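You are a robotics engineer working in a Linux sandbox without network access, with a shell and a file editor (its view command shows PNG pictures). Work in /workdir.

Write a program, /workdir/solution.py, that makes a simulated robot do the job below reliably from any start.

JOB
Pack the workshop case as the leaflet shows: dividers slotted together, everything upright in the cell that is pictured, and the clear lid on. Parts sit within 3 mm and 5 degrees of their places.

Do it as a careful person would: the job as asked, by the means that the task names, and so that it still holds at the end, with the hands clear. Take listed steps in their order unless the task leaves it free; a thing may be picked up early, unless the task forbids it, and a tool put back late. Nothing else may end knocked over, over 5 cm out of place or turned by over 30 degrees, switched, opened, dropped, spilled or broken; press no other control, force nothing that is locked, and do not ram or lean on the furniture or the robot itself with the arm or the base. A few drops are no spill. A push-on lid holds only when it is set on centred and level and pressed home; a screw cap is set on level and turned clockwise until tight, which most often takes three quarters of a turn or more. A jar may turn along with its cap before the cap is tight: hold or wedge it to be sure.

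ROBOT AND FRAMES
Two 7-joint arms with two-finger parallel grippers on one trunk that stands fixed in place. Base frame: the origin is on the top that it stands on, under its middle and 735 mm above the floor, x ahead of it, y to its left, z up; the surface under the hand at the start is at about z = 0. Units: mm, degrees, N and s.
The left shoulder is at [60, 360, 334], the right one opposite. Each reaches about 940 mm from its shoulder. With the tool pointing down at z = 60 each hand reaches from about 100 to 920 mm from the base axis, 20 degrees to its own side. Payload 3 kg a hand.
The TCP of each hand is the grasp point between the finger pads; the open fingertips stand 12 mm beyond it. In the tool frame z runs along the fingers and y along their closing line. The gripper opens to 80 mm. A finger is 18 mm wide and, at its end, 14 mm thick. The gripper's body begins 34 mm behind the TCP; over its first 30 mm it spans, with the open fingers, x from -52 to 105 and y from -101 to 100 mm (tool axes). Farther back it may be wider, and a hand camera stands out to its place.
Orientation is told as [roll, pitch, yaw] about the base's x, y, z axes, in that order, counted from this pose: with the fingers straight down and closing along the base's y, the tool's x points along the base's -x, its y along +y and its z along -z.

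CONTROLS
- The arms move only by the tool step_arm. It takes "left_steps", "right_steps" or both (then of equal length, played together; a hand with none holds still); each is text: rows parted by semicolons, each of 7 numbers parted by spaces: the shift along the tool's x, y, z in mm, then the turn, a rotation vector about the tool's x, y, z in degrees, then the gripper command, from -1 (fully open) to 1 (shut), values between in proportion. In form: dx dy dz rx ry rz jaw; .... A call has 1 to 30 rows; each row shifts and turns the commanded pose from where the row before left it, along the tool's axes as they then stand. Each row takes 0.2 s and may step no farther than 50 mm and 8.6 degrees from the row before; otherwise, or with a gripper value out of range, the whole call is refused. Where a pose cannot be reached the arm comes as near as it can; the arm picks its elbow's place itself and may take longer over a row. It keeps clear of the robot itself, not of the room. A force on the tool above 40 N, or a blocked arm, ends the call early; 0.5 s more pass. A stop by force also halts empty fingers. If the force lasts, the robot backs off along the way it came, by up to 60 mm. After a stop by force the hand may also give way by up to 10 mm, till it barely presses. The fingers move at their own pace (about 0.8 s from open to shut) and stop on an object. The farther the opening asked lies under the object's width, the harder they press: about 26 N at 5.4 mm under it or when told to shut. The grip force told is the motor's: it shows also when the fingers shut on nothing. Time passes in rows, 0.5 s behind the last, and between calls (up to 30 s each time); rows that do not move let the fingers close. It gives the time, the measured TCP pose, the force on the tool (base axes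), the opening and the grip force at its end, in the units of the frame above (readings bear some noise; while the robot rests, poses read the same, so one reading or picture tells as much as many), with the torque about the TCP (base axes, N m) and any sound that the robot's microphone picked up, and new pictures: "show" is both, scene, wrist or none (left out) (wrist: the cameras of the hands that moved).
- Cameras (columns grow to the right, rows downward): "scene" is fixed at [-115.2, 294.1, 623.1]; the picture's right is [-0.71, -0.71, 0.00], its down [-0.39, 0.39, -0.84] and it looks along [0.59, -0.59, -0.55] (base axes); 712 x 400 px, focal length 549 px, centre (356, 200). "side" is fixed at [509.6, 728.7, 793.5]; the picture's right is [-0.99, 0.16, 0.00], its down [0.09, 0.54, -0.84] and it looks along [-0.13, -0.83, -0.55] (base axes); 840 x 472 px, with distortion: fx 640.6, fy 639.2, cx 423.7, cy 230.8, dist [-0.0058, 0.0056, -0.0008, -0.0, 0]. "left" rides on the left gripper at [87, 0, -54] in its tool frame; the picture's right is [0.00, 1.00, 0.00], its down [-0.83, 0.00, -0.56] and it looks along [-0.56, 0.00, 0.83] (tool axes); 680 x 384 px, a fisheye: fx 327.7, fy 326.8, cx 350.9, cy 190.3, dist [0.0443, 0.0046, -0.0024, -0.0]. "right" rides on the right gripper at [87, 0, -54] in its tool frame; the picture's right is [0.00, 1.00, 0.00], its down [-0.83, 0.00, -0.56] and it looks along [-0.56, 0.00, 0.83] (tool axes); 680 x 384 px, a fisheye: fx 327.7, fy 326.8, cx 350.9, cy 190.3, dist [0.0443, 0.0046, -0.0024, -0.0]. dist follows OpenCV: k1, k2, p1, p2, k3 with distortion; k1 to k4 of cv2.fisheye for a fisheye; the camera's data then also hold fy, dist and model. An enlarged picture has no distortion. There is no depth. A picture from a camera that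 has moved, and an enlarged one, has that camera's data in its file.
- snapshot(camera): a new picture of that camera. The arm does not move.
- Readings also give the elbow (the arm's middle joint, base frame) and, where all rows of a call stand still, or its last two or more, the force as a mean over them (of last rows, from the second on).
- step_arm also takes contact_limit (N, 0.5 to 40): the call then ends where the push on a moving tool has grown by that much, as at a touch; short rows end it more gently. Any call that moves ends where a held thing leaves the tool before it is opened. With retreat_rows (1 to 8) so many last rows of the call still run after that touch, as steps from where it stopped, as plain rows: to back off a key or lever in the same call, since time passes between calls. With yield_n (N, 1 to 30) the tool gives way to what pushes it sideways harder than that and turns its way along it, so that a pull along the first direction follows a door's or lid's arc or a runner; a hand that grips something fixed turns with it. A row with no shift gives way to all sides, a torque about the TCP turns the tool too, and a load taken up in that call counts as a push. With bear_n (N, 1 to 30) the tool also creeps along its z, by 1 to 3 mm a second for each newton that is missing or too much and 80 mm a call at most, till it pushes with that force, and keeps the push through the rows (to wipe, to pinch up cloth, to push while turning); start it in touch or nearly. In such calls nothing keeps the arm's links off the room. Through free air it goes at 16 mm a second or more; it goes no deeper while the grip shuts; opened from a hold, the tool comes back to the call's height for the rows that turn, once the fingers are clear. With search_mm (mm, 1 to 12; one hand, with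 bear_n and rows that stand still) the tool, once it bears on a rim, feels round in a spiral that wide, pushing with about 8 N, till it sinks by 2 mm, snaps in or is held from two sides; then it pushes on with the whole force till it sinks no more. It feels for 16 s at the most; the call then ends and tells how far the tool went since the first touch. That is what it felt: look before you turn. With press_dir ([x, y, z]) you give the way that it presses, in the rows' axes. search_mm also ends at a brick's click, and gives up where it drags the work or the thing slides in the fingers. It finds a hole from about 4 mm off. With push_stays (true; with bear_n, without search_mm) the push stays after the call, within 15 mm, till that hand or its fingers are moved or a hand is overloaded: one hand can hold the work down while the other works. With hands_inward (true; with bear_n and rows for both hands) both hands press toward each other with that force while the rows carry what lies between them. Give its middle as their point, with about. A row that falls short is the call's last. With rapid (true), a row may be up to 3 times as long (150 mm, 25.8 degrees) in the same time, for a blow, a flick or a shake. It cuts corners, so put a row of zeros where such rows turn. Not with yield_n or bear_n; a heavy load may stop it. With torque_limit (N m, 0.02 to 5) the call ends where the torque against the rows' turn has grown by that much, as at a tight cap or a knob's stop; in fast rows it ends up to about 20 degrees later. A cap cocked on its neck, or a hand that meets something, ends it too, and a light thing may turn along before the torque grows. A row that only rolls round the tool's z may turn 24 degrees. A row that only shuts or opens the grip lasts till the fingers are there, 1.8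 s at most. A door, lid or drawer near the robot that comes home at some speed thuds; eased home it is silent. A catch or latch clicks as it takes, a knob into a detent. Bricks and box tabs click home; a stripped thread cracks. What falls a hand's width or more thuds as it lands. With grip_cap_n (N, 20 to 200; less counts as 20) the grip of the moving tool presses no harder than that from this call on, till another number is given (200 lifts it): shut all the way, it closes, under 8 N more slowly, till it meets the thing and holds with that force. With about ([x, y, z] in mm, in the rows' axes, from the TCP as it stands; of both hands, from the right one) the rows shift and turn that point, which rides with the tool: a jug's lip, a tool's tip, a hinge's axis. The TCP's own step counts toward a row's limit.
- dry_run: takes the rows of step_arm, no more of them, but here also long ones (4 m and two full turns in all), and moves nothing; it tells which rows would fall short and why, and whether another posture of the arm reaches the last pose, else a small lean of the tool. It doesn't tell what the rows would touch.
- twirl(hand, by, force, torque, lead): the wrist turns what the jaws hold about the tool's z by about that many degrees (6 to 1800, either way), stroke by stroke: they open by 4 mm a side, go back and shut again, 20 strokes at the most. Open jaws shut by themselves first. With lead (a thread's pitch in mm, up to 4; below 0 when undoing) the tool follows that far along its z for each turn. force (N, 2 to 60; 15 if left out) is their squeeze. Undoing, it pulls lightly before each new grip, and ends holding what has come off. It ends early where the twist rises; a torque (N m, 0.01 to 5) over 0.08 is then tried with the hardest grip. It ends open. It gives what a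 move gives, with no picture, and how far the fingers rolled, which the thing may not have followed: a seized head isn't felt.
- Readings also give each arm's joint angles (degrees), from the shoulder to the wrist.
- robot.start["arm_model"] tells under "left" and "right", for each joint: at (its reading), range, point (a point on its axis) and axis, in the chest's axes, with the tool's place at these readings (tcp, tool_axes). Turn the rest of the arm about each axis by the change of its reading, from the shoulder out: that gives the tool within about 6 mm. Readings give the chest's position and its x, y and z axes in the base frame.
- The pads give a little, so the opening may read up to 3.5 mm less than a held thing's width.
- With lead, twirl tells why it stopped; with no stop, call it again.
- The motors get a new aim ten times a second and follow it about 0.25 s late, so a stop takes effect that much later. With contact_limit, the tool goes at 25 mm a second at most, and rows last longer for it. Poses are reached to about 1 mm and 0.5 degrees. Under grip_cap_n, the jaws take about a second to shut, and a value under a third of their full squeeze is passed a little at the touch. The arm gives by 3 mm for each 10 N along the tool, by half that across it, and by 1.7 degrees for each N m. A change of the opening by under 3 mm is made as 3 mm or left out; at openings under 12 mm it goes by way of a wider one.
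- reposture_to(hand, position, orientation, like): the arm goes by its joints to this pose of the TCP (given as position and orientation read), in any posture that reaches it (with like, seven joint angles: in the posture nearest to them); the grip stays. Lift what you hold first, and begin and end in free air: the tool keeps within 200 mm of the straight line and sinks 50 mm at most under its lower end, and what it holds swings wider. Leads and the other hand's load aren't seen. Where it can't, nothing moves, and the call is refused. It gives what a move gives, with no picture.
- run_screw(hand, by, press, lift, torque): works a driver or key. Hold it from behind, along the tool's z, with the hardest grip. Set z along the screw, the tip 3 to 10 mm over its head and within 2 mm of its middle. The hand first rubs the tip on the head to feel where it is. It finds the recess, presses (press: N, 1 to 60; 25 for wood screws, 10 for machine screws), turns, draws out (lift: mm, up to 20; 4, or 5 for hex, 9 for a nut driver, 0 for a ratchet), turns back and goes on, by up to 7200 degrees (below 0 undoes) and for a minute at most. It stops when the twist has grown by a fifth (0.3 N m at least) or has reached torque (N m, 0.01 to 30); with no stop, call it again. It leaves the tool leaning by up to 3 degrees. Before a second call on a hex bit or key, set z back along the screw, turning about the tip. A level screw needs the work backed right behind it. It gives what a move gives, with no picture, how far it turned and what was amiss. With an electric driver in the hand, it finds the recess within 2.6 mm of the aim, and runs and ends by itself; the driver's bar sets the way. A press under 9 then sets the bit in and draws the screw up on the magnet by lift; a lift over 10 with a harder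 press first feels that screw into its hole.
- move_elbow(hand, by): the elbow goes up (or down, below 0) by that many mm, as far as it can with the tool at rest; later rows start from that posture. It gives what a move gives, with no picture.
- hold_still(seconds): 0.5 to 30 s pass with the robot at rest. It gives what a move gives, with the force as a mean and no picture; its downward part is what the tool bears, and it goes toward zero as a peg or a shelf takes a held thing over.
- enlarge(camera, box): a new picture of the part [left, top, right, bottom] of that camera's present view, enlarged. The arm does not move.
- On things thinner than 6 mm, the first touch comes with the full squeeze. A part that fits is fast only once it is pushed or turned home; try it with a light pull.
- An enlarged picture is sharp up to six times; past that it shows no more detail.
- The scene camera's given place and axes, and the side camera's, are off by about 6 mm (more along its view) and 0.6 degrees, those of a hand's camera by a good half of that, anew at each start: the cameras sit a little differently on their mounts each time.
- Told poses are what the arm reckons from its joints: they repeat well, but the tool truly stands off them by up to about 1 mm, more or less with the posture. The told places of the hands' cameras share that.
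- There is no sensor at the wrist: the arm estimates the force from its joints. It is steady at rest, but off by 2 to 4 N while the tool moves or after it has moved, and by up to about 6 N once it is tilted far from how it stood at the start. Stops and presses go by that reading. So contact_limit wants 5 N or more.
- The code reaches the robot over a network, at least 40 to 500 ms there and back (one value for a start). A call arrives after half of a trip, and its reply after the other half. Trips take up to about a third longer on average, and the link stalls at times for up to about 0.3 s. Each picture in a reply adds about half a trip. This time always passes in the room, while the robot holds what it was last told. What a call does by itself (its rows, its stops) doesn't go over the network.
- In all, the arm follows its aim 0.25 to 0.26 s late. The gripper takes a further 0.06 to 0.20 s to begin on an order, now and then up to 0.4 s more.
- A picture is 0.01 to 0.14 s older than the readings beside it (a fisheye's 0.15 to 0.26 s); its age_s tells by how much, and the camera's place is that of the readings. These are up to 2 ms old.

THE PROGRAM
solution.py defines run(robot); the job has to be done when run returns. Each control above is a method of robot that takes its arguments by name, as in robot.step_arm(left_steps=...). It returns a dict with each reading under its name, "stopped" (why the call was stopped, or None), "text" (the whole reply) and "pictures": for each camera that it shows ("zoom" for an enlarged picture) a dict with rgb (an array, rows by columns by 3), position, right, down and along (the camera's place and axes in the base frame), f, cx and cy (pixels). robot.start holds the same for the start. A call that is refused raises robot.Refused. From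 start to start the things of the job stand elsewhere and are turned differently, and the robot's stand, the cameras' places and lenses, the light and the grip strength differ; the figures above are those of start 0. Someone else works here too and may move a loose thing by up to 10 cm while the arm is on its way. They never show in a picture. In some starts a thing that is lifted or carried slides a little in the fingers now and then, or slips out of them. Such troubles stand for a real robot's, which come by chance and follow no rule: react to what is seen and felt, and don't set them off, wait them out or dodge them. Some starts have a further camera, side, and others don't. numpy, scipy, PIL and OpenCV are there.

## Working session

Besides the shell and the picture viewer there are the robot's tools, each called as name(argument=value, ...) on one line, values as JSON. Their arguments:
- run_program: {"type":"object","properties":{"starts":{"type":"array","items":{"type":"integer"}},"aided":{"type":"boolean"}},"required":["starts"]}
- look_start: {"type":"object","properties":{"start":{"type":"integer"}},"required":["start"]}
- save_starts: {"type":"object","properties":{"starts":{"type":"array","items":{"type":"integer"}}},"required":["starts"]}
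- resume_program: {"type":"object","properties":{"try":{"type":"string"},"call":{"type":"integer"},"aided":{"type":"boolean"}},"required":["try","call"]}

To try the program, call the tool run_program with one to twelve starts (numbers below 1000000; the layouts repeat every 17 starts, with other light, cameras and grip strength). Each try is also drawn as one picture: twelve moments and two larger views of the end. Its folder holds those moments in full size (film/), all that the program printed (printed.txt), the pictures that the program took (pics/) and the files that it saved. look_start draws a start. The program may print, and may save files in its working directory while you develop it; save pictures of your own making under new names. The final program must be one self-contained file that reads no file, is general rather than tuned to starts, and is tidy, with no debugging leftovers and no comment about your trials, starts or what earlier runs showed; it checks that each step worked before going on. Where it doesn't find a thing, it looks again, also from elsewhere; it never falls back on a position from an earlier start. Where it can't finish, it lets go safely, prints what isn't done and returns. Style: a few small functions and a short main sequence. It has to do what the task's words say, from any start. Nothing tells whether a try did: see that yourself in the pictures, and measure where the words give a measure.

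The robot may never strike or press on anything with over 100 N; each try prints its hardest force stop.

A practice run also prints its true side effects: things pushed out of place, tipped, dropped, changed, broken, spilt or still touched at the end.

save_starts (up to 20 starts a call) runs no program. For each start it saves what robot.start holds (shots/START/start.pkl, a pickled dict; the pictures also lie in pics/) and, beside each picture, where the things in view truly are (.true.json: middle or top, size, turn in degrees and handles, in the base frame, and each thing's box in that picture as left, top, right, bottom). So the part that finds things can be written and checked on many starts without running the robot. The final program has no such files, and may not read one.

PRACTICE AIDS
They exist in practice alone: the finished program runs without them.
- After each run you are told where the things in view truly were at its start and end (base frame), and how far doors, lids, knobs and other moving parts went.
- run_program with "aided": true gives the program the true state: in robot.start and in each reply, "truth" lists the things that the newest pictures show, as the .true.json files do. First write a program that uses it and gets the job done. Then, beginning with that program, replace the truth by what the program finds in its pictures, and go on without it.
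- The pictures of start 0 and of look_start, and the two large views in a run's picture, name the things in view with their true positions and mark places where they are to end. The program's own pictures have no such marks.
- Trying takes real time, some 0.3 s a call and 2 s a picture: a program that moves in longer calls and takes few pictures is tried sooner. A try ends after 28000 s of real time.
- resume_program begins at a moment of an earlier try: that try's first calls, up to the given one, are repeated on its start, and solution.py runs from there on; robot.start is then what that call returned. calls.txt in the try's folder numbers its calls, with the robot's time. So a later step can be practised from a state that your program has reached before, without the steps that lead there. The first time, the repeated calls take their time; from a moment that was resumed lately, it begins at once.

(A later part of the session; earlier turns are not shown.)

```bash
cd /workdir && cat src/2_vision.py
```

```text
# ---------------------------------------------------------------- vision

# How far the six figures of a pose may be off when a fit begins.
STANDING = np.array([4, 4, .4, .15, .15, 4])        # a thing on the board
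ROUGHLY = np.array([5, 5, 5, 1, 1, 3])              # the same, seen by a camera that is not yet calibrated
HELD = np.array([2, 2, 2, 1, 1, 2])                 # a small part in the fingers
HELD_LEVEL = np.array([1.5, 1, 1, .05, .3, 1])      # a long part in the fingers
LOOSELY = np.array([2, 2, 3, 2, 2, 3])              # a part that was let go in the case


def camera_pose(picture):
    pose = frame(*picture['position'])
    axes = np.c_[picture['right'], picture['down'], picture['along']]
    pose[:3, :3] = Rotation.from_matrix(axes).as_matrix()
    return pose


class View:
    """A picture without distortion, and where its camera stood."""

    def __init__(self, picture, mount, boxes):
        self.camera = camera_pose(picture) @ mount
        self.rgb = cv2.GaussianBlur(np.float32(picture['rgb']) / 255, (0, 0), .6)
        self.f, self.centre = picture['f'], np.array([picture['cx'], picture['cy']])
        self.cover(boxes)

    def project(self, points):
        """The pixels of these points, and how many pixels a millimetre spans there."""
        local = (points - self.camera[:3, 3]) @ self.camera[:3, :3]
        scale = self.f / np.maximum(local[..., 2], 1)
        return self.centre + local[..., :2] * scale[..., None], scale

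    def past(self, boxes, points):
        """Whether the camera sees these points past all the boxes."""
        clear = np.full(points.shape[:-1], True)
        for pose, size in boxes:
            eye, ends = apply(inv(pose), self.camera[None, :3, 3]), apply(inv(pose), points)
            low, high = ((side * np.array(size) - eye) / (ends - eye) for side in (-.5, .5))
            clear &= np.minimum(low, high).max(-1) > np.minimum(np.maximum(low, high).min(-1), 1)
        return clear

    def cover(self, boxes):
        """Leave out the parts of the picture that these boxes hide."""
        rays = (np.mgrid[2:self.rgb.shape[1]:4, 2:self.rgb.shape[0]:4].transpose(1, 2, 0) - self.centre) / self.f
        free = self.past(boxes, apply(self.camera, 1000 * np.dstack([rays, np.ones(rays.shape[:2])])))
        self.free = np.pad(free[1:-1, 1:-1], 1)

    def shows(self, pixels):
        cells = np.clip(pixels / 4, 0, np.array(self.free.shape) - 1).astype(int)
        return self.free[cells[..., 0], cells[..., 1]]

    def share(self, thing, pose):
        """How much of the thing's outline is in view."""
        return self.shows(self.project(apply(pose, thing.edges[:, :3]))[0]).mean()

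    def edges(self, thing, pose, window):
        """Near each edge point of the thing: the innermost place where its face ends."""
        points, normals = apply(pose, thing.edges[:, :3]), thing.edges[:, 3:] @ pose[:3, :3].T
        pixels, scale = self.project(points)
        along = self.project(points + np.cross(pose[:3, 2], normals))[0] - pixels
        along /= norm(along, axis=1, keepdims=True) + 1e-9
        across = along[:, ::-1] * (1, -1)
        across *= np.sign(np.sum((self.project(points + normals)[0] - pixels) * across, 1))[:, None]
        limit = np.clip(window * scale, 1.5, 40)
        steps = np.arange(-limit.max() - 4, limit.max() + 4, .5)
        probes = pixels[:, None] + steps[:, None] * across[:, None]
        profile = np.mean([sample(self.rgb, probes + k * along[:, None]) for k in (-1.5, 0, 1.5)], 0)
        change, rise = (gaussian_filter1d(p, 1.6, axis=1, order=1) for p in (profile, thing.tint(profile)))
        fall = np.where(np.reshape(thing.coloured, (-1, 1)), norm(change, axis=-1) - .002, -rise)
        before, here, after = fall[:, :-2], fall[:, 1:-1], fall[:, 2:]
        peak = (here >= before) & (here > after) & (np.abs(steps[1:-1]) < limit[:, None])
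        peak &= (here > .002) & (here > .35 * np.max(here * peak, axis=1, keepdims=True))
        first = np.arange(len(points)), peak.argmax(1)
        bend = np.minimum((before - 2 * here + after)[first], -1e-9)
        offset = steps[1:-1][first[1]] + .25 * (before - after)[first] / bend
        seen = self.shows(pixels)
        return pixels + offset[:, None] * across, across, seen & peak.any(1), seen


def sample(image, pixels):
    return cv2.remap(image, np.float32(pixels), None, cv2.INTER_LINEAR, borderMode=cv2.BORDER_REPLICATE)


def fit(view, thing, pose, slack, window=3):
    """Fit the thing's edges, starting from pose; slack tells how far each of its figures may be off.

    Returns the pose and its support: the share of the edge points in view that agree with it,
    among those that run lengthwise or those that run across, whichever is less.
    """
    def gaps(change):
        expected, scale = view.project(apply(pose @ frame(*change[:6]), thing.edges[:, :3]))
        return (np.sum((expected - pixels) * across, 1) + change[6]) / np.minimum(scale, 3)

    def misfit(change):
        gap = gaps(change)[hit] * 5 / window
        return np.r_[np.sign(gap) * np.sqrt(np.log1p(gap ** 2)), 2 * change / slack]

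    change, slack = np.zeros(7), np.r_[slack, .3]
    for window in (window, max(window / 2, 1.4), 1.2, .8):
        pixels, across, hit, seen = view.edges(thing, pose @ frame(*change[:6]), window)
        change = least_squares(misfit, change, x_scale=slack, method='lm', max_nfev=150).x
    agree, ends = hit & (np.abs(gaps(change)) < .5), np.abs(thing.edges[:, 3]) > .7
    support = min(agree[group].sum() / max(seen[group].sum(), min(group.sum() / 4, 20)) for group in (ends, ~ends))
    return pose @ frame(*change[:6]), support


def depth_inside(block, pose, points):
    """How far the points lie inside a block's outline, and how high its top is at each."""
    x, y, length, width, top, radius, slope = block
    yaw = np.arctan2(pose[1, 0], pose[0, 0])
    dx, dy = points[..., 0] - pose[0, 3], points[..., 1] - pose[1, 3]
    u, v = dx * np.cos(yaw) + dy * np.sin(yaw) - x, dy * np.cos(yaw) - dx * np.sin(yaw) - y
    outside = np.hypot(np.maximum(np.abs(u) - length / 2 + radius, 0),
                       np.maximum(np.abs(v) - width / 2 + radius, 0))
    return radius - outside, pose[2, 3] + top + slope * u


def outline_field(views, thing, grid, others):
    """The direction, as a complex number, in which the thing's tint falls off on a level grid."""
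    field, nearest = np.zeros(grid.shape[:2], np.complex64), np.full(grid.shape[:2], np.inf)
    for view in views:
        pixels = view.project(grid)[0]
        plan = cv2.GaussianBlur(sample(thing.tint(view.rgb), pixels), (0, 0), .8)
        dx, dy = np.gradient(-plan)
        distance = norm(grid - view.camera[:3, 3], axis=-1)
        better = view.shows(pixels) & (distance < nearest)
        field[better] = ((dx + 1j * dy) / (np.hypot(dx, dy) + .015))[better]
        nearest[better] = distance[better]
    for other in others:
        field[depth_inside((0, 0, *other.size[:2], 0, 0, 0), other.pose, grid)[0] > -3] = 0
    return field


def search(views, thing, middle, span, top, yaws=None, others=()):
    """The level pose, within span of the middle and at this height, at which the thing's outline matches best."""
    radius = norm(thing.edges[:, :2], axis=1).max()
    if yaws is None:
        yaws = [0] if thing.round else np.arange(0, thing.symmetry, min(5, 90 / radius))
    span = np.broadcast_to(span, 2).astype(int)
    xs, ys = (m + fft.ifftshift(np.arange(n) - n // 2) for m, n in
              zip(middle, [fft.next_fast_len(int(2 * (s + radius + 3))) for s in span]))
    spectra = {}
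    for z in np.unique(thing.edges[:, 2]):
        grid = np.stack(np.meshgrid(np.sort(xs), np.sort(ys), top + z, indexing='ij'), -1)[:, :, 0]
        spectra[z] = fft.fft2(fft.ifftshift(outline_field(views, thing, grid, others)))
    allowed = np.outer(np.abs(xs - middle[0]) <= span[0], np.abs(ys - middle[1]) <= span[1])
    best, pose = -np.inf, None
    for yaw in yaws:
        total = 0
        for z, spectrum in spectra.items():
            edges = thing.edges[thing.edges[:, 2] == z]
            points, normals = (edges[:, [0, 3]] + 1j * edges[:, [1, 4]]).T * np.exp(1j * np.radians(yaw))
            kernel = np.zeros_like(spectrum)
            np.add.at(kernel, (np.int_(points.real.round()), np.int_(points.imag.round())), normals)
            total = total + spectrum * fft.fft2(kernel).conj()
        score = fft.ifft2(total).real * allowed / len(thing.edges)
        i, j = np.unravel_index(score.argmax(), score.shape)
        if score[i, j] > best:
            best, pose = score[i, j], frame(xs[i], ys[j], top, yaw=yaw)
    return pose, best


def evidence(view, thing, wood, boxes):
    """How much each pixel speaks for the thing's two kinds of skin. Colours count relative to the case's wood."""
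    r, g, b = np.moveaxis(view.rgb / wood, -1, 0)
    if thing.thin:
        pale = np.clip(r + g - 1.7, 0, 1) * (g < 1.35 * r) * (b < 1.35 * g) * (b > .8 * g)
        votes = np.dstack([pale, -pale])
    else:
        dark = (g < .62) & (g < 1.5 * r) & (b > .95 * r) & (b > .9 * g) & (b < 1.8 * g)
        own = thing.tint(view.rgb) > .5 * brightness(view.rgb) if thing.coloured else dark
        votes = np.where(np.dstack([own, b > 1.6]), 1, -.4)
    pixels, unknown = np.mgrid[:r.shape[1], :r.shape[0]].T, copy(view)
    unknown.cover(boxes)
    return np.float32(votes * (view.shows(pixels) & unknown.shows(pixels))[..., None])


def guesses(view, votes, count=7000):
    """Random poses, roughly level, that lie behind the pixels which speak for a thing."""
    spots = np.argwhere(votes[..., 0] > .5)[:, ::-1]
    pixels = DICE.choice(spots, count) if len(spots) else np.tile(view.centre, (count, 1))
    rays = np.c_[(pixels - view.centre) / view.f, np.ones(count)] @ view.camera[:3, :3].T
    poses = np.tile(np.eye(4), (count, 1, 1))
    poses[:, :3, 3] = view.camera[:3, 3] + rays * (DICE.uniform(BOARD, 80, (count, 1)) - view.camera[2, 3]) / rays[:, 2:]
    angles = np.c_[DICE.normal(0, .25, (count, 2)), DICE.uniform(0, 2 * np.pi, count)]
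    poses[:, :3, :3] = Rotation.from_euler('xyz', angles).as_matrix()
    return poses


def climb(rate, poses, keep, size, step):
    """Take the best poses and improve each by random changes that move a thing of this size by about a step."""
    scores, tries = rate(poses), 600 // keep
    best = np.argsort(-scores)[:keep]
    poses, scores = poses[best], scores[best]
    reach = np.r_[1 + np.divide(size, 100), 2 / np.hypot(np.roll(size, 1), np.roll(size, 2))]
    for _ in range(25):
        moves = DICE.normal(size=(keep * tries, 6)) * DICE.uniform(.1, 1.5, (keep * tries, 1)) * step * reach
        changes = np.tile(np.eye(4), (len(moves), 1, 1))
        changes[:, :3, 3], changes[:, :3, :3] = moves[:, :3], Rotation.from_rotvec(moves[:, 3:]).as_matrix()
        new = np.repeat(poses, tries, 0) @ changes
        new_scores = rate(new)
        best = new_scores.reshape(keep, tries).argmax(1) + tries * np.arange(keep)
        better = new_scores[best] > scores
        poses[better], scores[better] = new[best][better], new_scores[best][better]
    return poses, scores


def hunt(views, thing, wood, boxes, area):
    """The pose, with any side up, at which the thing's skin agrees best with the views, and how well it does."""
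    def rate(poses):
        poses = np.float32(poses)
        points, normals = apply(poses, skin[:, :3]), skin[:, 3:6] @ np.swapaxes(poses[:, :3, :3], 1, 2)
        total = 0
        for view, votes in zip(views, blurred):
            toward = np.float32(view.camera[:3, 3] - poses[:, :3, 3])
            facing = np.maximum(normals @ (toward / norm(toward, axis=1, keepdims=True))[..., None], 0)
            total = total + np.sum(facing * kinds * sample(votes, view.project(points)[0]), (1, 2))
        outside = norm(poses[:, :2, 3] - np.clip(poses[:, :2, 3], area.min(0), area.max(0)), axis=1)
        sunken = np.maximum(BOARD - points[..., 2].min(1), 0)
        return total / len(views) + .01 * poses[:, 2, 2] - .02 * (outside + sunken)

    middle = (thing.skin[:, :3].min(0) + thing.skin[:, :3].max(0)) / 2
    skin, kinds = np.float32(thing.skin[:, :6] - np.r_[middle, 0, 0, 0]), np.eye(2)[np.int_(thing.skin[:, 6])]
    maps = [evidence(view, thing, wood, boxes) for view in views]
    poses = np.vstack([guesses(view, votes) for view, votes in zip(views, maps)])
    for step, keep in ((6, 600), (4, 200), (2.5, 60), (1.5, 20), (.8, 8), (.4, 3)):
        blurred = [cv2.GaussianBlur(votes, (0, 0), .4 * step * view.f / view.camera[2, 3])
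                   for view, votes in zip(views, maps)]
        if keep in (60, 8):
            poses = (poses[:, None] @ QUARTER_TURNS).reshape(-1, 4, 4)
        poses, scores = climb(rate, poses, keep, thing.box(frame())[1], step)
    return poses[scores.argmax()] @ frame(*-middle), scores.max()
```

```bash
cd /workdir && cat src/3_arm.py src/4_plan.py
```

```text
# ---------------------------------------------------------------- arms

def hand_points():
    """Points on the hand in the tool frame: x, y, z, the finger they ride on, the room they need."""
    points = [(x, side * y, z, side, 1.5)
              for side, x, z in product((-1, 1), (-9, 0, 9), (12, 8, 4, 0, -6, -15, -25))
              for y in np.linspace(0, np.interp(z, (-25, -6), (26, 14)), 5)]
    shell = [(side * x, y, z) for side in (-1, 1) for x, z in ((19, -34), (30, -52), (30, -95), (20, -135))
             for y in np.linspace(-101, 101, 15)]
    shell += [(x, y, z) for x, z in ((-52, -45), (-52, -80), (-38, -45), (105, -58), (86, -41), (70, -62))
              for y in (-17, 0, 17)]
    shell += [(46 * np.cos(a), 46 * np.sin(a), z) for a in np.radians(range(0, 360, 45))
              for z in (-110, -170, -230, -280)]
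    return np.vstack([points, np.c_[shell, np.tile((0, 4), (len(shell), 1))]])


HAND = hand_points()


def headroom(poses, gap, obstacles, caution=1):
    """How far the hand could sink from each of these poses before it comes too near to anything."""
    points = apply(poses, HAND[:, :3] + np.outer(HAND[:, 3], (0, gap / 2, 0)))
    margin, room = HAND[:, 4] * caution, np.full(poses.shape[:-2], np.inf)
    for thing in obstacles:
        for block in thing.blocks:
            inside, top = depth_inside(block, thing.pose, points)
            over = np.where(inside > -margin, points[..., 2] - top - margin * (1 + block[-1]), np.inf)
            room = np.minimum(room, over.min(-1))
    return room


def rows_between(start, end, jaw, step):
    turn = Rotation.from_matrix(start[:3, :3].T @ end[:3, :3]).as_rotvec(degrees=True)
    shift = start[:3, :3].T @ (end[:3, 3] - start[:3, 3])
    count = max(1, int(np.ceil(max(norm(shift) / step, norm(turn) / 8))))
    back = [Rotation.from_rotvec(-turn * i / count, degrees=True) for i in range(count)]
    return [' '.join(f'{v:.3f}' for v in (*b.apply(shift) / count, *turn / count, jaw)) for b in back]


class Arm:
    def __init__(self, robot, side, shoulder, headings, rest, open_air, outlooks, meeting):
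        self.robot, self.side, self.headings, self.outlooks = robot, side, headings, outlooks
        self.shoulder, self.rest, self.open_air = np.array(shoulder), rest @ DOWN, np.array(open_air)
        self.meeting = meeting          # where it holds a divider out to the other hand
        self.gap, self.mount, self.calibrated = 80, np.eye(4), False
        self.load = self.grip = None    # the thing held, and its pose in the tool frame
        self.read(robot.start)
        self.lens = robot.start['pictures'][side]
        self.eye = inv(self.pose) @ camera_pose(self.lens)

    def read(self, reply):
        self.pose = frame(*reply[self.side + '_position'], *reply[self.side + '_orientation']) @ DOWN
        self.opening, self.joints = reply[self.side + '_finger_gap'], reply[self.side + '_joint angles']
        return reply.get('stopped')

    def heading(self, poses):
        """The way the hand leans, counted within the range that its wrist can turn."""
        yaw = np.degrees(np.arctan2(-poses[..., 0, 1], poses[..., 1, 1]))
        middle = np.mean(self.headings)
        return (yaw - middle + 180) % 360 - 180 + middle

    def reaches(self, poses):
        """Whether the wrist can be there: at a distance that the elbow allows, and clear of the other shoulder."""
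        axis = poses[..., :3, 2]
        wrist = poses[..., :3, 3] - 207 * axis - self.shoulder
        along = np.sum(wrist * axis, -1)
        stretch = np.hypot(along, norm(wrist - along[..., None] * axis, axis=-1) - 88)
        heading = self.heading(poses)
        clear = norm(wrist - (0, -780 * np.sign(self.shoulder[1]), 0), axis=-1) > 242
        return clear & (stretch > 218) & (stretch < 695) & (heading > self.headings[0]) & (heading < self.headings[1])

    def move(self, *poses, step=45, **limits):
        """Go straight from pose to pose. Returns why the arm stopped early, or None."""
        poses = self.pose, *poses
        rows = [row for start, end in zip(poses, poses[1:])
                for row in rows_between(start, end, 1 - self.gap / 40, step)]
        for first in range(0, len(rows), 30):
            steps = {self.side + '_steps': ';'.join(rows[first:first + 30])}
            stopped = self.read(self.robot.step_arm(**steps, **limits))
            if stopped:
                return stopped

    def go(self, *poses):
        stopped = self.move(*poses)
        if not stopped and norm((self.pose - poses[-1])[:3, 3]) > 3:    # it was pressing on something at first
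            stopped = self.move(poses[-1])
        if stopped or norm((self.pose - poses[-1])[:3, 3]) > 6:
            raise Trouble(f'the {self.side} arm did not get where it should: {stopped or "out of reach"}')

    def nearest_clear(self, pose, obstacles):
        """This pose, drawn toward open air until the arm reaches it and touches nothing."""
        for _ in range(60):
            if self.reaches(pose) and headroom(pose, self.opening, obstacles) > 0:
                break
            away = self.open_air - pose[:3, 3]
            pose = frame(*4 * away / (norm(away) + 1e-9)) @ pose
        return pose

    def raise_elbow(self, obstacles):
        """Bring an elbow that has swung sideways back over the line from the shoulder to the wrist."""
        self.travel(frame(*self.open_air, lean=20) @ DOWN, obstacles)
        self.read(self.robot.reposture_to(hand=self.side, position=self.open_air.tolist(), orientation=[0, 20, 0],
                                          like=[0, -15, 0, 148, 0, 66, 0]))

    def travel(self, goal, obstacles, height=140):
        """Go up, over and down to the goal; toward the wall, with the elbow upright."""
        if self.side == 'right' and goal[1, 3] < WALL + 250 and abs(self.joints[2]) > 30:
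            self.raise_elbow(obstacles)
        start, end = (np.r_[figures(p @ DOWN)[:5], self.heading(p)] for p in (self.pose, goal))
        start[2], end[2] = max(start[2], height), max(end[2], height)
        count = 2 + int(max(norm((end - start)[:3]) / 44, norm((end - start)[3:]) / 7.5))
        way = [self.nearest_clear(frame(*spot) @ DOWN, obstacles) for spot in np.linspace(start, end, count)]
        self.go(raised(self.pose, np.clip(height - self.pose[2, 3], 0, 45)), *way,
                raised(goal, np.clip(height - goal[2, 3], 0, 25)), goal)

    def set_gap(self, gap):
        self.gap = gap
        self.move(self.pose)
        self.read(self.robot.hold_still(seconds=.5))

    def holds(self):
        return self.opening > .4 * self.load.width

    def grasp(self, thing, pose, grip, further=0):
        """Come down on the thing, which has this pose, and close the fingers on it."""
        goal = pose @ grip
        self.go(backed(goal, 45))
        self.move(backed(goal, -further), step=5, contact_limit=7)
        if (self.pose - goal)[2, 3] > 3:
            self.go(backed(goal, 45))
            raise Trouble(f'something is in the way of the {thing.name}')
        self.set_gap(0)
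        self.load, self.grip = thing, inv(self.pose) @ pose
        self.grip[1, 3] = 0
        if not self.holds():
            raise Trouble(f'the fingers did not close on the {thing.name}')

    def release(self):
        self.set_gap(max(self.load.width + 7, 14))
        self.load = None
        self.go(raised(self.pose, 50))

    def look(self, points, at_load=False):
        """An enlarged picture from the hand's camera that takes in these points."""
        self.read(self.robot.hold_still(seconds=.5))
        local = apply(inv(self.pose @ self.eye), points)
        slopes = np.clip(local[:, :2] / np.maximum(local[:, 2:], 1), -1.6, (1.6, .9))
        half = min(np.ptp(slopes, axis=0).max() * .53 + .1, 1.3)
        x, y = np.clip((slopes.min(0) + slopes.max(0)) / 2, (half - 1.35, -.55), (1.35 - half, .55))
        rays = np.array([(x - half, y), (x, y), (x + half, y)])
        radius = norm(rays, axis=1, keepdims=True) + 1e-9
        u, v = ((self.lens['cx'], self.lens['cy']) + 1.03 * self.lens['f'] * rays * np.arctan(radius) / radius).T
        box = [int(u[0]), int(v[1] - 5), int(u[2]), int(v[1] + 5)]
        hand = [(self.pose @ frame(z=-64), (42, 202, 60))]
        hand += [(self.pose @ frame(0, side * (self.opening / 2 + 10), -11), (18, 19, 46)) for side in (-1, 1)]
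        if self.load and not at_load:
            hand.append(self.load.box(self.pose @ self.grip))
        return View(self.robot.enlarge(camera=self.side, box=box)['pictures']['zoom'], self.mount, hand)


# ---------------------------------------------------------------- planning

Plan = namedtuple('Plan', 'arm grip twist gap')


def grip_pose(lean, offset, depth):
    """The tool in a thing's frame, with the fingertips reaching depth below its top."""
    tip = 12 * np.cos(np.radians(lean)) + 9 * np.sin(np.radians(lean))
    return frame(offset, 0, tip - depth, lean=lean) @ DOWN


def out_of_reach(arm, poses):
    """No cost for poses that the arm reaches and can rise from, an endless one for the others."""
    return np.where(arm.reaches(poses) & arm.reaches(raised(poses, 55)), 0, np.inf)


def drop_heights(thing, target, grips, obstacles):
    """How far above the target the fingers have to let go so as to touch nothing. Only a cell guides a part down."""
    drop = np.maximum(-headroom(target @ grips, thing.width + 7, obstacles), 0)
    guided = thing.small and target[2, 3] - thing.size[2] > BOARD + 4
    return np.where(drop < (CASE_DEPTH + 4 if guided else 1 if thing is thing.whole else 7), drop, np.inf)


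def plan_grip(arms, thing, start, target, obstacles, variety=0):
    """The arm and the grip with which the thing is best taken at start to be left at the target, or None.

    With variety, a grip that is a little worse may be chosen: another one than that which did not work.
    """
    ways = np.array(list(product(range(0, 53, 4), thing.offsets, thing.depths)))
    grips = np.array([frame(yaw=yaw) for yaw in thing.turns])[:, None] @ [grip_pose(*way) for way in ways]
    approaches = [(0, 12), (0, 6)]    # how far the hand is turned from the thing, and the fingers' play
    if thing.small and not thing.round:
        approaches += [(-7, 12), (7, 12)]
    picks = np.array([start @ frame(yaw=twist) @ grips for twist, _ in approaches])
    places = target @ grips

    pick_cost = np.array([
        np.where(headroom(poses, thing.width + play, obstacles) > 1.5, abs(twist) + 12 - play, np.inf)
        + 6 * (headroom(poses, thing.width + play, obstacles, caution=2.5) < 0)
        for poses, (twist, play) in zip(picks, approaches)])
    place_cost = .3 * drop_heights(thing, target, grips, obstacles) + variety * DICE.random(places.shape[:2])
    place_cost += .25 * np.abs(ways[:, 0] - 16) + .15 * np.abs(ways[:, 1]) + 4 * (ways[:, 1] < 0)
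    place_cost += 2 * (thing.depths[0] - ways[:, 2])
    same = np.where((thing.turns[:, None] - thing.turns) % thing.symmetry == 0, 0, np.inf)

    best, plan = np.inf, None
    for rank, arm in enumerate(arms):
        cost = ((pick_cost + out_of_reach(arm, picks))[:, :, None] + same[:, :, None] + 25 * rank
                + place_cost + out_of_reach(arm, places)
                + .03 * np.abs(arm.heading(picks)[:, :, None] - arm.heading(places)))
        if cost.min() < best:
            best, (k, i, _, way) = cost.min(), np.unravel_index(cost.argmin(), cost.shape)
            plan = Plan(arm, grips[i, way], approaches[k][0], thing.width + approaches[k][1])
    return plan


def plan_release(arm, target, obstacles):
    """The turn, of those that leave the held thing the same, in which it is best left at the target,
    and how far above the target it has to be let go; None if it cannot be left there."""
    turns = np.array([frame(yaw=yaw) for yaw in range(0, 360, arm.load.symmetry)])
    poses = target @ turns @ inv(arm.grip)
    drop = drop_heights(arm.load, target, turns @ inv(arm.grip), obstacles)
    cost = .3 * drop + out_of_reach(arm, poses) + .03 * np.abs(arm.heading(poses) - arm.heading(arm.pose))
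    return (turns[cost.argmin()], drop[cost.argmin()]) if cost.min() < np.inf else None


def stand_ins(part):
    """What to take a fallen part for when it is gripped and set down, the best first.

    A small part may be set on an edge from which it rocks upright, or else on another side than now.
    """
    if part.thin and slant(part.pose) > 50:
        return [part.stand_in(frame(roll=90), np.arange(9 - part.size[0] / 2, part.size[0] / 2 - 8, 8), (-3,))]
    if not part.small:
        return [part]
    ranked = []
    for spin, side, tilt in product(range(0, 90, 15 if part.round else 90), QUARTER_TURNS, (0, 15, -15, 28, -28)):
        turn = frame(yaw=spin) @ side @ frame(lean=tilt)
        pose = part.pose @ turn
        if abs(pose[2, 1]) < .55 and slant(pose) < 80 and not (tilt and slant(side) > 45):
            middle = np.abs(turn[:3, 2]) @ part.size / 2
            depths = middle + np.array((5, 0) if part.round and slant(turn) > 5 else (3, -3, -9, -14))
            cost = 10 * slant(side) + abs(tilt) + slant(pose) / 2 + 100 * abs(pose[2, 1])
            ranked.append((cost, part.stand_in(turn, (0,), depths[depths > 7])))
    return [stand_in for _, stand_in in sorted(ranked, key=itemgetter(0))]


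def plan_handover(arms, divider, seat, obstacles):
    """For a divider that lies flat: a grip by its edges, and one by its faces for the other hand; or None."""
    for giver, taker in permutations(arms):
        give = plan_grip([giver], divider.flat, divider.pose @ divider.flat.shift, giver.meeting, obstacles)
        if give:
            hand = Thing('hand', (44, 300, 0), None, None, 360).at(raised(frame(*(giver.meeting @ give.grip)[:3, 3]), 20))
            take = plan_grip([taker], divider, giver.meeting @ inv(divider.flat.shift), seat, [hand, *obstacles])
            if take:
                return give, take
```

```bash
cd /workdir && cat src/5_job.py
```

```text
# ---------------------------------------------------------------- what is where

def apart(thing, a, b):
    """How far the thing lies from itself in the two poses: sideways and in height."""
    gaps = apply(a, thing.corners()) - apply(b, thing.corners())
    sideways = norm((a - b)[:2, 3]) if thing.round else norm(gaps[:, :2], axis=1).max()
    return sideways, np.abs(gaps[:, 2]).max()


def find(views, thing, others=(), slack=STANDING, lifts=(0,)):
    """Find the thing anywhere over the board, standing on it or lifted by so much; None if it is not there."""
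    pose, score = max((search(views, thing, (350, -370), (210, 320), BOARD + thing.size[2] + lift, None, others)
                       for lift in lifts), key=itemgetter(1))
    view = min(views, key=lambda v: norm(v.camera[:2, 3] - pose[:2, 3]) - 1000 * v.share(thing, pose))
    pose, support = fit(view, thing, pose, slack)
    return pose if score + support > .7 and score > .25 else None


def refind(view, thing, span, slack=STANDING, lifts=(0,)):
    """Measure the thing within span of where it is expected; None if it is not there."""
    pose, support = fit(view, thing, thing.pose, slack)
    if support < .8:
        *middle, top, _, _, yaw = figures(thing.pose)
        yaws = yaw + min(3, 180 / norm(thing.size[:2])) * np.arange(-span // 4, span // 4 + 1)
        start, _ = max((search([view], thing, middle, span, top + lift, [yaw] if thing.round else yaws)
                        for lift in lifts), key=itemgetter(1))
        pose, support = max((pose, support), fit(view, thing, start, slack), key=itemgetter(1))
    return pose if support > .4 else None


class Scene:
    held = None

    def __init__(self):
        self.case, self.parts, self.leaflet, self.room = make_case(), make_parts(), make_leaflet(), make_room()
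        self.lid, self.packed, self.area, self.wood = self.parts[-1], [], None, None

    def obstacles(self, *but):
        return [thing for thing in (self.room, self.leaflet, self.case, *self.parts)
                if thing.pose is not None and thing not in (self.held, *but)]

    def loose(self):
        return [part for part in self.parts if part not in (self.held, *self.packed)]

    def locate(self, thing, pose):
        """Note where a thing is. The case has its front toward the robot, and takes its contents along."""
        if pose is None:
            raise Trouble(f'the {thing.name} is not where it was looked for')
        if thing is self.case:
            pose = pose if pose[0, 1] > 0 else pose @ frame(yaw=180)
            for part in self.packed:
                part.pose = pose @ inv(thing.pose) @ part.pose
        thing.pose = pose

    def take_stock(self, view):
        """Note how far the things are spread at the start, where the dividers' racks are, and the wood's colour."""
        self.area = np.vstack([apply(part.pose, part.corners()) for part in self.parts])[:, :2]
        self.room.blocks += [(*(part.pose @ frame(end * part.size[0]))[:2, 3], 16, 18, BOARD + 10, 0, 0)
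                             for part in self.parts if part.thin for end in (-.32, .32)]
        rim = view.project(apply(self.case.pose, rectangle(227, 115)[:, :3]))[0]
        self.wood = np.median(sample(view.rgb, rim[None])[0], axis=0)

    def lookalikes(self, part):
        """Boxes round what could be mistaken for the part."""
        def colour(thing):
            return thing.tint if thing.coloured else thing.thin

        boxes = [other.box(other.pose) for other in self.parts if other is not part and colour(other) == colour(part)]
        boxes.append((self.leaflet.pose @ frame(-12, lean=20) @ frame(z=150), (0, 900, 300)))
        for side in (-1, 1) if part.thin else ():
            boxes += [(self.case.pose @ frame(y=side * 57.5), (233, 5, 0)),
                      (self.case.pose @ frame(side * 113.5), (5, 121, 0))]
        return [(pose, np.add(size, 4)) for pose, size in boxes]

    def hunt_for(self, part, views):
        """Find a part that has gone astray, whichever side of it is up."""
        boxes = self.lookalikes(part)
        pose, score, side = max(((*hunt(views, side, self.wood, boxes, self.area), side)
                                 for side in (part, part.flat) if side), key=itemgetter(1))
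        x, y, z, roll, lean, yaw = figures(pose)
        if abs(roll) < 7 and abs(lean) < (7 if part.small else 2):
            pose = frame(x, y, max(z, BOARD + side.size[2]), yaw=yaw)
        note('hunt', part.name, figures(pose), score, side is part, tr(part, pose))
        self.locate(part, pose @ inv(side.shift) if score > .25 else None)

    def case_seen(self, view):
        """The case and its contents as one thing, without the edges that are hidden in this view."""
        case, edges, coloured = copy(self.case), [self.case.edges], [False] * len(self.case.edges)
        for part in self.packed:
            own = part.edges[part.edges[:, 4] != 0] if part.thin else part.edges
            pose = inv(self.case.pose) @ part.pose
            edges.append(np.c_[apply(pose, own[:, :3]), own[:, 3:] @ pose[:3, :3].T].round(2))
            coloured += [not part.thin] * len(own)
        boxes = [part.box(raised(part.pose, -1)) for part in self.packed if not part.thin]
        clear = view.past(boxes, apply(case.pose, np.vstack(edges)[:, :3]))
        case.edges, case.coloured = np.vstack(edges)[clear], np.array(coloured)[clear]
        case.pose = frame(*case.pose[:2, 3], BOARD + case.size[2], yaw=figures(case.pose)[5])
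        case.tint = brightness if boxes else WOOD
        return case

    def settle(self, part, pose, tolerance=3.3):
        """Note where a part that is let go has come to rest; if that is its place, it is packed."""
        self.locate(part, pose)
        seat = self.case.pose @ part.place
        x, y, _, _, _, yaw = figures(inv(seat) @ pose)
        level_pose, turn = seat @ frame(x, y, yaw=yaw), (yaw + part.symmetry / 2) % part.symmetry - part.symmetry / 2
        note('result', np.array([x, y, turn, apart(part, pose, level_pose)[1]]))
        if np.hypot(x, y) < tolerance and (part.round or abs(turn) < 6) and apart(part, pose, level_pose)[1] < 6:
            part.pose = seat if part.thin else level_pose
            self.packed.append(part)

    def has_room(self, thing, pose, margin):
        """Whether the thing could stand there with this margin all round."""
        x, y = (np.linspace(-half, half, int(half)) for half in np.divide(thing.size[:2], 2) + margin)
        ground = apply(pose, np.dstack(np.meshgrid(x, y, 0)).reshape(-1, 3))
        covers = (depth_inside(block, other.pose, ground)
                  for other in self.obstacles(thing.whole, *self.packed) for block in other.blocks)
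        return not any(np.any((inside > -1) & (top > BOARD + 1)) for inside, top in covers)

    def free_spots(self, part):
        """Where on the board the part could stand with room around it, the nearest spots first."""
        low, high = self.area.min(0), self.area.max(0)
        spots = sorted(product(*map(np.arange, low + 2, high, (12, 12))), key=lambda s: norm(s - part.pose[:2, 3]))
        for spot, yaw in product(spots, figures(self.case.pose)[5] + np.arange(0, part.symmetry, 90)):
            pose = frame(*spot, BOARD + part.size[2], yaw=yaw)
            corners = apply(pose, part.corners())[:, :2]
            if np.all((corners > low) & (corners < high)) and self.has_room(part, pose, 11 if part.whole.small else 3):
                yield pose


# ---------------------------------------------------------------- fitting parts in

def slot_in(arm, seat):
    """Set a divider on the rim beside its grooves, sweep it across them end by end, and press it home."""
    def goal(along, across, lift):
        return seat @ frame(along, across, lift) @ inv(arm.grip)

    def height():
        return (inv(seat) @ arm.pose @ arm.grip)[2, 3]

    arm.go(goal(0, -2.5, CASE_DEPTH + 4))
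    if not arm.move(goal(0, -2.5, CASE_DEPTH - 5), step=1, contact_limit=6):
        return False
    rim = height()
    note('rim', figures(inv(seat) @ arm.pose @ arm.grip))
    corners = [(1.2, -2.5), (1.2, 2.5), (-1.2, 2.5), (-1.2, -2.5)] * 2
    arm.move(*[goal(*corner, rim - 1 - (k + 1) // 2) for k, corner in enumerate(corners)],
             goal(0, 0, rim - 6), step=1)
    for _ in range(2):
        arm.move(goal(0, 0, rim - CASE_DEPTH - 4), step=2.5, contact_limit=8)
        stop = height()
        note('sunk', rim - stop)
        if rim - stop > CASE_DEPTH - 2.5:
            return True
        arm.move(*[goal(x, y / 2, stop - 1 - k / 2) for k, (x, y) in enumerate(corners)], goal(0, 0, stop), step=1)
    return False


def level(arm, case, place):
    """Press a divider that has swung in the fingers on the wall that runs along it, so that it is level again."""
    wall = place.copy()
    wall[:2, 3] = (0, 57.5) if arm.load.size[0] > 200 else (np.copysign(113.5, place[0, 3]), 0)
    wall = raised(case @ wall, CASE_DEPTH)
    arm.go(raised(wall, 25) @ inv(arm.grip))
    if arm.move(raised(wall, -12) @ inv(arm.grip), step=3, contact_limit=12):
        x, y, _, _, _, yaw = figures(arm.pose @ arm.grip)
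        arm.grip = inv(arm.pose) @ frame(x, y, wall[2, 3], yaw=yaw)
    arm.go(raised(arm.pose, 30))


def lower_in(arm, seat, drop):
    """Lower a part to its seat, or as near to it as the fingers get; wiggle it if it meets an edge."""
    for wiggle in (1.5, 0):
        arm.move(raised(seat, drop or -3) @ inv(arm.grip), step=3, contact_limit=6)
        note('left', figures(inv(seat) @ arm.pose @ arm.grip), drop)
        if (arm.pose @ arm.grip - seat)[2, 3] < drop + 3:
            return True
        if wiggle:
            corners = wiggle * np.array([(1, 1), (-1, 1), (-1, -1), (1, -1), (1, 1), (0, 0)])
            arm.move(*[frame(x, y, -1.5) @ arm.pose for x, y in corners], step=1)
    return False


# ---------------------------------------------------------------- the job

class Job(Scene):
    def __init__(self, robot):
        super().__init__()
        self.right = Arm(robot, 'right', (60, -360, 334), (-135, 135), frame(420, -540, 450), (420, -380, 230),
                         ((0, 16), (-55, 36), (55, 36)), frame(425, -100, 260, roll=45))
        self.left = Arm(robot, 'left', (60, 360, 334), (-275, 55), frame(400, 250, 360, yaw=-90), (400, -150, 230),
                        ((-90, 4), (-180, 8), (-260, 28)), frame(425, -100, 260, roll=45, yaw=180))
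        self.refused, self.surveys, self.setbacks, self.setbacks_at_pick = robot.Refused, 0, 0, 0

    @property
    def holder(self):
        return next((arm for arm in (self.left, self.right) if arm.load), None)

    @property
    def held(self):
        return self.holder and self.holder.load.whole

    def use(self, arm):
        """Get the other arm out of the way."""
        other = self.left if arm is self.right else self.right
        if norm((other.pose - other.rest)[:3, 3]) > 10:
            other.travel(other.rest, self.obstacles())

    def prepare(self, arm):
        self.use(arm)
        if not arm.calibrated:
            self.calibrate(arm)

    def overview(self, ys=(-540, -370, -200)):
        """Pictures of the board from above, each time from a slightly different place."""
        self.use(self.right)
        x, shift = ((425, 0), (455, 35), (405, -35))[self.surveys % 3]
        views = []
        for y in np.add(ys, shift):
            self.right.travel(frame(x, y, 310, lean=28) @ DOWN, self.obstacles())
            views.append(self.right.look(np.array([(110, y - 230, 40), (590, y + 230, 40)])))
        return views

    def survey(self):
        """Look the whole board over and note where everything is."""
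        self.surveys += 1
        if not self.right.calibrated:
            self.locate(self.case, find(self.overview([-370]), self.case, (), ROUGHLY, (-6, 0, 6)))
            self.calibrate(self.right)
        views = self.overview()
        if self.leaflet.pose is None:
            self.leaflet.pose = search(views, self.leaflet, (550, -370), 80, 0, np.arange(-15, 15, .5))[0]
        self.locate(self.case, refind(views[1], self.case_seen(views[1]), 110))
        found = [self.case]
        for part in self.loose():
            pose = None if part.astray else find(views, part, found)
            part.astray = pose is None and self.area is not None
            if not part.astray:
                self.locate(part, pose)
                found.append(part)
        if self.area is None:
            self.take_stock(views[1])

    def look_round(self, part):
        """Pictures of the part from four sides."""
        arm, views, middle = self.right, [], part.box(part.pose)[0][:3, 3]
        half = min(part.size[0] / 2, 80) + 30
        for dx, dy in ((0, -150), (-100, 0), (0, 150), (100, 0)):
            pose = frame(middle[0] + dx, middle[1] + dy, 270, lean=32 + dx / 7) @ DOWN @ frame(*-arm.eye[:3, 3])
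            arm.travel(arm.nearest_clear(pose, self.obstacles()), self.obstacles())
            views.append(arm.look(middle + half * np.array(list(product((-1, 1), (-1, 1), (0,))))))
        return views

    def track_down(self, part):
        """Find out how a part lies that has gone astray: it may be in its place, or stand on the board."""
        self.hunt_for(part, self.overview())
        self.hunt_for(part, self.look_round(part))
        x, y, top, _, _, yaw = figures(part.pose)
        standing = frame(x, y, BOARD + part.size[2], yaw=yaw)
        if slant(part.pose) < 1 and top < standing[2, 3] + 5 and self.has_room(part, standing, -3 * (not part.thin)):
            part.pose, part.astray = standing, False
        else:
            self.settle(part, part.pose, tolerance=5)

    def find_case(self, arm):
        """Measure the case from close by; returns the view and how far the case has moved."""
        view, expected = arm.look(apply(self.case.pose, self.case.corners())), self.case.pose
        self.locate(self.case, refind(view, self.case_seen(view), 8))
        return view, apart(self.case, self.case.pose, expected)[0]

    def calibrate(self, arm):
        """Work out how the hand's camera sits from how it sees the case from three sides."""
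        seen = []
        for yaw, lean in arm.outlooks:
            pose = frame(*self.case.pose[:3, 3], 0, lean, yaw) @ DOWN
            pose = pose @ frame(*-apply(arm.eye, np.array([[0, 0, 230 + 10 * self.setbacks]]))[0])
            arm.travel(arm.nearest_clear(pose, self.obstacles()), self.obstacles())
            view = arm.look(apply(self.case.pose, self.case.corners(15)))
            pose = refind(view, self.case_seen(view), 20, ROUGHLY, range(-12, 13, 3))
            if pose is None:
                raise Trouble('the case is not where it was')
            seen.append((view.camera, inv(view.camera) @ pose))

        def misfit(x):
            case = frame(x[6], x[7], BOARD + self.case.size[2], yaw=x[8])
            errors = [figures(inv(case) @ camera @ frame(*x[:6]) @ pose) for camera, pose in seen]
            return np.r_[(errors / np.repeat((.4, .1), 3)).ravel(), x[:6] / np.repeat((4, .5), 3)]

        result = least_squares(misfit, np.r_[np.zeros(6), figures(pose)[[0, 1, 5]]])
        note('mount', result.x[:6], np.abs(result.fun).max())
        if np.abs(result.fun).max() > 5:
            raise Trouble('the views of the case do not agree')
        arm.mount, arm.calibrated = frame(*result.x[:6]), True

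    def plan_draw(self):
        """The arm that can draw a case that stands too near outward, its first pose, and how far; or None."""
        shifts = range(int(CASE_DISTANCE - self.case.pose[0, 3]), 8, -2)
        shift = next((s for s in shifts if self.has_room(self.case, self.case.pose @ frame(y=s), 4)), 0)
        for arm, lean in product((self.right, self.left), range(0, 53, 4)) if shift else ():
            start = self.case.pose @ frame(y=38, yaw=90) @ grip_pose(lean, 0, 12)
            if not arm.load and arm.reaches(start) and headroom(start, 42, self.obstacles()) > 0:
                return arm, start, shift

    def draw_case(self, arm, start, shift):
        """Draw the case outward with two fingers behind its far wall."""
        self.prepare(arm)
        arm.gap = 42
        arm.travel(raised(start, 40), self.obstacles())
        if self.find_case(arm)[1] > 4 or arm.move(start, step=5, contact_limit=7):
            raise Trouble('the fingers do not get into the case')
        arm.move(frame(*self.case.pose[:3, 1] * (8 + shift)) @ start, step=3)
        arm.go(frame(x=-6) @ arm.pose, frame(-6, 0, 40) @ arm.pose)
        self.locate(self.case, self.case.pose @ frame(y=shift))
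        self.find_case(arm)

    def pick(self, part, plan):
        """Grip the part and lift it. One that stands upright is first measured from close by."""
        arm, twist = plan.arm, frame(yaw=plan.twist)
        self.prepare(arm)
        arm.gap = plan.gap
        arm.travel(backed(part.pose @ twist @ plan.grip, 50), self.obstacles())
        if not part.whole.astray:
            expected = part.pose
            self.locate(part, refind(arm.look(apply(part.pose, part.corners(12))), part, 12))
            if apart(part, part.pose, expected)[0] > 5:
                raise Trouble(f'the {part.name} has been moved')
        self.setbacks_at_pick = self.setbacks
        arm.grasp(part, part.pose @ twist, plan.grip, further=9 * (part.size[2] < 5))
        arm.go(raised(arm.pose, 100 if part.whole.astray else 50))

    def hand_over(self, divider, give, take):
        """Pinch a divider that lies flat by its edges, and pass it to the other hand."""
        giver, taker = give.arm, take.arm
        self.prepare(taker)
        self.pick(divider.flat.at(divider.pose @ divider.flat.shift), give)
        giver.travel(giver.meeting @ inv(giver.grip), self.obstacles())
        pose, taker.gap = giver.pose @ giver.grip @ inv(divider.flat.shift), 24
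        taker.travel(backed(pose @ take.grip, 50), self.obstacles())
        taker.grasp(divider, pose, take.grip)
        giver.load = None
        giver.set_gap(44)
        giver.go(giver.pose @ frame(z=-60))

    def sight(self, arm):
        """Measure how the held part sits in the fingers, and where the case is. Returns whether that worked."""
        part = copy(arm.load)
        outline = apply(arm.grip, part.corners(8))
        outline[:, 0] = np.maximum(outline[:, 0], -40)
        view = arm.look(apply(arm.pose, outline), at_load=True)
        if not arm.holds():
            raise Trouble(f'the {part.name} has left the hand')
        part.pose = arm.pose @ arm.grip
        pose = refind(view, part, 12, HELD if part.small else HELD_LEVEL, (0,) if part.thin else (0, -4, -8))
        if pose is not None:
            arm.grip = inv(arm.pose) @ pose
        if self.find_case(arm)[1] > 6:
            raise Trouble('the case has been moved')
        return pose is not None

    def put_in(self, arm, turn, drop):
        """Bring the held part over its place, aim it from two heights, and fit it in."""
        part = arm.load
        place = part.place @ turn
        entry = max(part.size[2] - place[2, 3], drop)

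        def goal(lift):
            return raised(self.case.pose @ place, lift) @ inv(arm.grip)

        def fits(bias):
            for lift in (8, 4):
                if not self.sight(arm):
                    return False
                arm.go(goal(entry + lift))
            seat = self.case.pose @ place
            if part.thin:
                return slot_in(arm, seat @ frame(bias))
            drop = drop_heights(part, seat, inv(arm.grip), self.obstacles())
            return drop < entry + 4 and lower_in(arm, seat, drop)

        self.use(arm)
        arm.travel(goal(entry + 30), self.obstacles())
        for bias in (0, .8, -.8):
            if part.thin and (bias or part.astray):
                level(arm, self.case.pose, place)
            arm.go(goal(entry + 30))
            if fits(bias):
                return self.let_go_in_case(arm)
            arm.go(raised(arm.pose, (goal(entry + 30) - arm.pose)[2, 3]))
        raise Trouble(f'the {part.name} does not go in')

    def let_go_in_case(self, arm):
        """Let go of the part, the lid after a firm push, and see whether it lies in its place."""
        part = arm.load
        if part is self.lid:
            arm.move(*[raised(arm.pose, -9)] * 3, arm.pose, step=1.5)
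        place = inv(self.case.pose) @ arm.pose @ arm.grip
        place = frame(*part.place[:3, 3], yaw=figures(place)[5])
        part.pose, part.astray = self.case.pose @ place, True
        arm.release()
        view = arm.look(apply(part.pose, part.corners())) if part is self.lid else self.find_case(arm)[0]
        part.pose = self.case.pose @ place
        self.settle(part, refind(view, part, 8, LOOSELY, range(0, 30, 7)))

    def plan(self, part, target=None, moved=None, to=None):
        """A grip that brings the part to the target, or else to its place, if one thing were moved or gone."""
        obstacles, start = self.obstacles(part.whole, moved), part.pose
        if moved is part:
            start = to
        elif to is not None:
            obstacles.append(moved.at(to))
        arms = (self.left, self.right) if part.size[0] > 200 else (self.right, self.left)
        target = self.case.pose @ part.place if target is None else target
        return plan_grip(arms, part, start, target, obstacles, variety=4 * max(self.setbacks - 1, 0))

    def shifts(self, part):
        """Things that can be gripped, each with the spots from which the part is nearer to being packed."""
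        movable = [thing for thing in self.loose() if not (thing.thin or thing.astray) and self.plan(thing, thing.pose)]
        movable.sort(key=lambda thing: norm((thing.pose - part.pose)[:2, 3]))
        for target, thing in product((None, part.pose), movable):
            if target is None if thing is part else self.plan(part, target, thing):
                yield thing, (spot for spot in self.free_spots(thing) if self.plan(part, target, thing, spot))
        for thing in movable:
            if thing is not part and norm((thing.pose - part.pose)[:2, 3]) < 150:
                yield thing, (spot for spot in self.free_spots(thing) if norm((spot - part.pose)[:2, 3]) > 200)

    def make_way(self, part):
        """Shift the part to where it can be gripped better, or a thing that keeps the hand from it."""
        for thing, spots in self.shifts(part):
            for spot in spots:
                plan = self.plan(thing, spot)
                if plan:
                    self.pick(thing, plan)
                    return self.set_down(plan.arm, [spot])
        raise Trouble(f'no grip brings the {part.name} to its place')

    def set_down(self, arm, spots=()):
        """Set the held part down on the board, at one of these spots or else at the nearest free one."""
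        part = arm.load
        for spot in chain(spots, self.free_spots(part)):
            if way := plan_release(arm, spot, self.obstacles()):
                part.pose = spot @ way[0]
                self.use(arm)
                arm.travel(raised(part.pose, 52) @ inv(arm.grip), self.obstacles())
                arm.move(raised(part.pose, -3) @ inv(arm.grip), step=3, contact_limit=6)
                if (arm.pose @ arm.grip - spot)[2, 3] > 8:
                    raise Trouble(f'something is in the way where the {part.name} was to stand')
                return arm.release()
        raise Trouble(f'there is no room to set the {part.name} down')

    def plan_rescue(self, part, ahead=True):
        """How to set a fallen part down upright, or so that it can be righted next: stand-in, grip and spot."""
        def can_be_righted(pose):
            return self.plan_handover(part.at(pose)) if part.thin else self.plan_rescue(part.at(pose), False)

        for stand_in in stand_ins(part):
            upright = slant(stand_in.shift) < 45
            if (upright or ahead) and self.plan(stand_in, stand_in.pose):
                for spot in self.free_spots(stand_in):
                    plan = self.plan(stand_in, spot)
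                    if plan and (upright or can_be_righted(spot @ inv(stand_in.shift))):
                        return stand_in, plan, spot

    def plan_handover(self, divider):
        return slant(divider.pose) > 50 and plan_handover(
            (self.left, self.right), divider, self.case.pose @ divider.place, self.obstacles(divider.whole))

    def rescue(self, part):
        """One step that brings a fallen part upright onto the board, or a divider upright into a hand."""
        if plan := part.thin and slant(part.pose) <= 50 and self.plan(part):
            self.pick(part, plan)
        elif plans := part.thin and self.plan_handover(part):
            self.hand_over(part, *plans)
        elif move := self.plan_rescue(part):
            stand_in, plan, spot = move
            self.pick(stand_in, plan)
            self.set_down(plan.arm, [spot])
        else:
            raise Trouble(f'the {part.name} lies where it cannot be gripped')

    def advance(self, part):
        """One step that brings the part to its place, or at least nearer to it."""
        arm, draw = self.holder, self.plan_draw()
        if draw and self.setbacks < 4:
            self.draw_case(*draw)
        elif arm:
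            way = arm.load is part and plan_release(arm, self.case.pose @ part.place, self.obstacles())
            if way and not (part.small and self.setbacks > self.setbacks_at_pick + 1):
                self.put_in(arm, *way)
            else:
                self.set_down(arm)
        elif part.astray:
            self.track_down(part)
            if part.astray and part not in self.packed:
                self.rescue(part)
        elif plan := self.plan(part):
            self.pick(part, plan)
        else:
            self.make_way(part)

    def withdraw(self):
        """Raise both hands clear; one that has lost its load opens first."""
        for arm in (self.left, self.right):
            if arm.load and not arm.holds():
                arm.load.whole.astray, arm.load = True, None
                arm.set_gap(20)
            arm.move(raised(arm.pose, max(140 - arm.pose[2, 3], 0)))

    def pack(self, part):
        """Pack this part, looking everything over anew after each setback. Returns whether it is packed."""
        self.setbacks, unsure = 0, self.area is None
        for _ in range(40):
            if part in self.packed or self.setbacks > 9:
                break
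            try:
                if unsure:
                    self.withdraw()
                    self.survey()
                else:
                    self.advance(part)
                unsure = False
            except (Trouble, self.refused) as trouble:
                print(trouble)
                self.setbacks, unsure = self.setbacks + 1, True
        return part in self.packed

    def stand_clear(self):
        """Set down what is still held, and bring both hands to rest."""
        for _ in range(3):
            try:
                self.withdraw()
                if self.holder:
                    self.set_down(self.holder)
                self.use(self.left)
                return self.use(self.right)
            except (Trouble, self.refused) as trouble:
                print(trouble)


def run(robot):
    job = Job(robot)
    for part in job.parts:
        if not job.pack(part):
            break
    job.stand_clear()
    missing = [part.name for part in job.parts if part not in job.packed]
    print('Not packed: ' + ', '.join(missing) if missing else 'The case is packed and its lid is on.')
```

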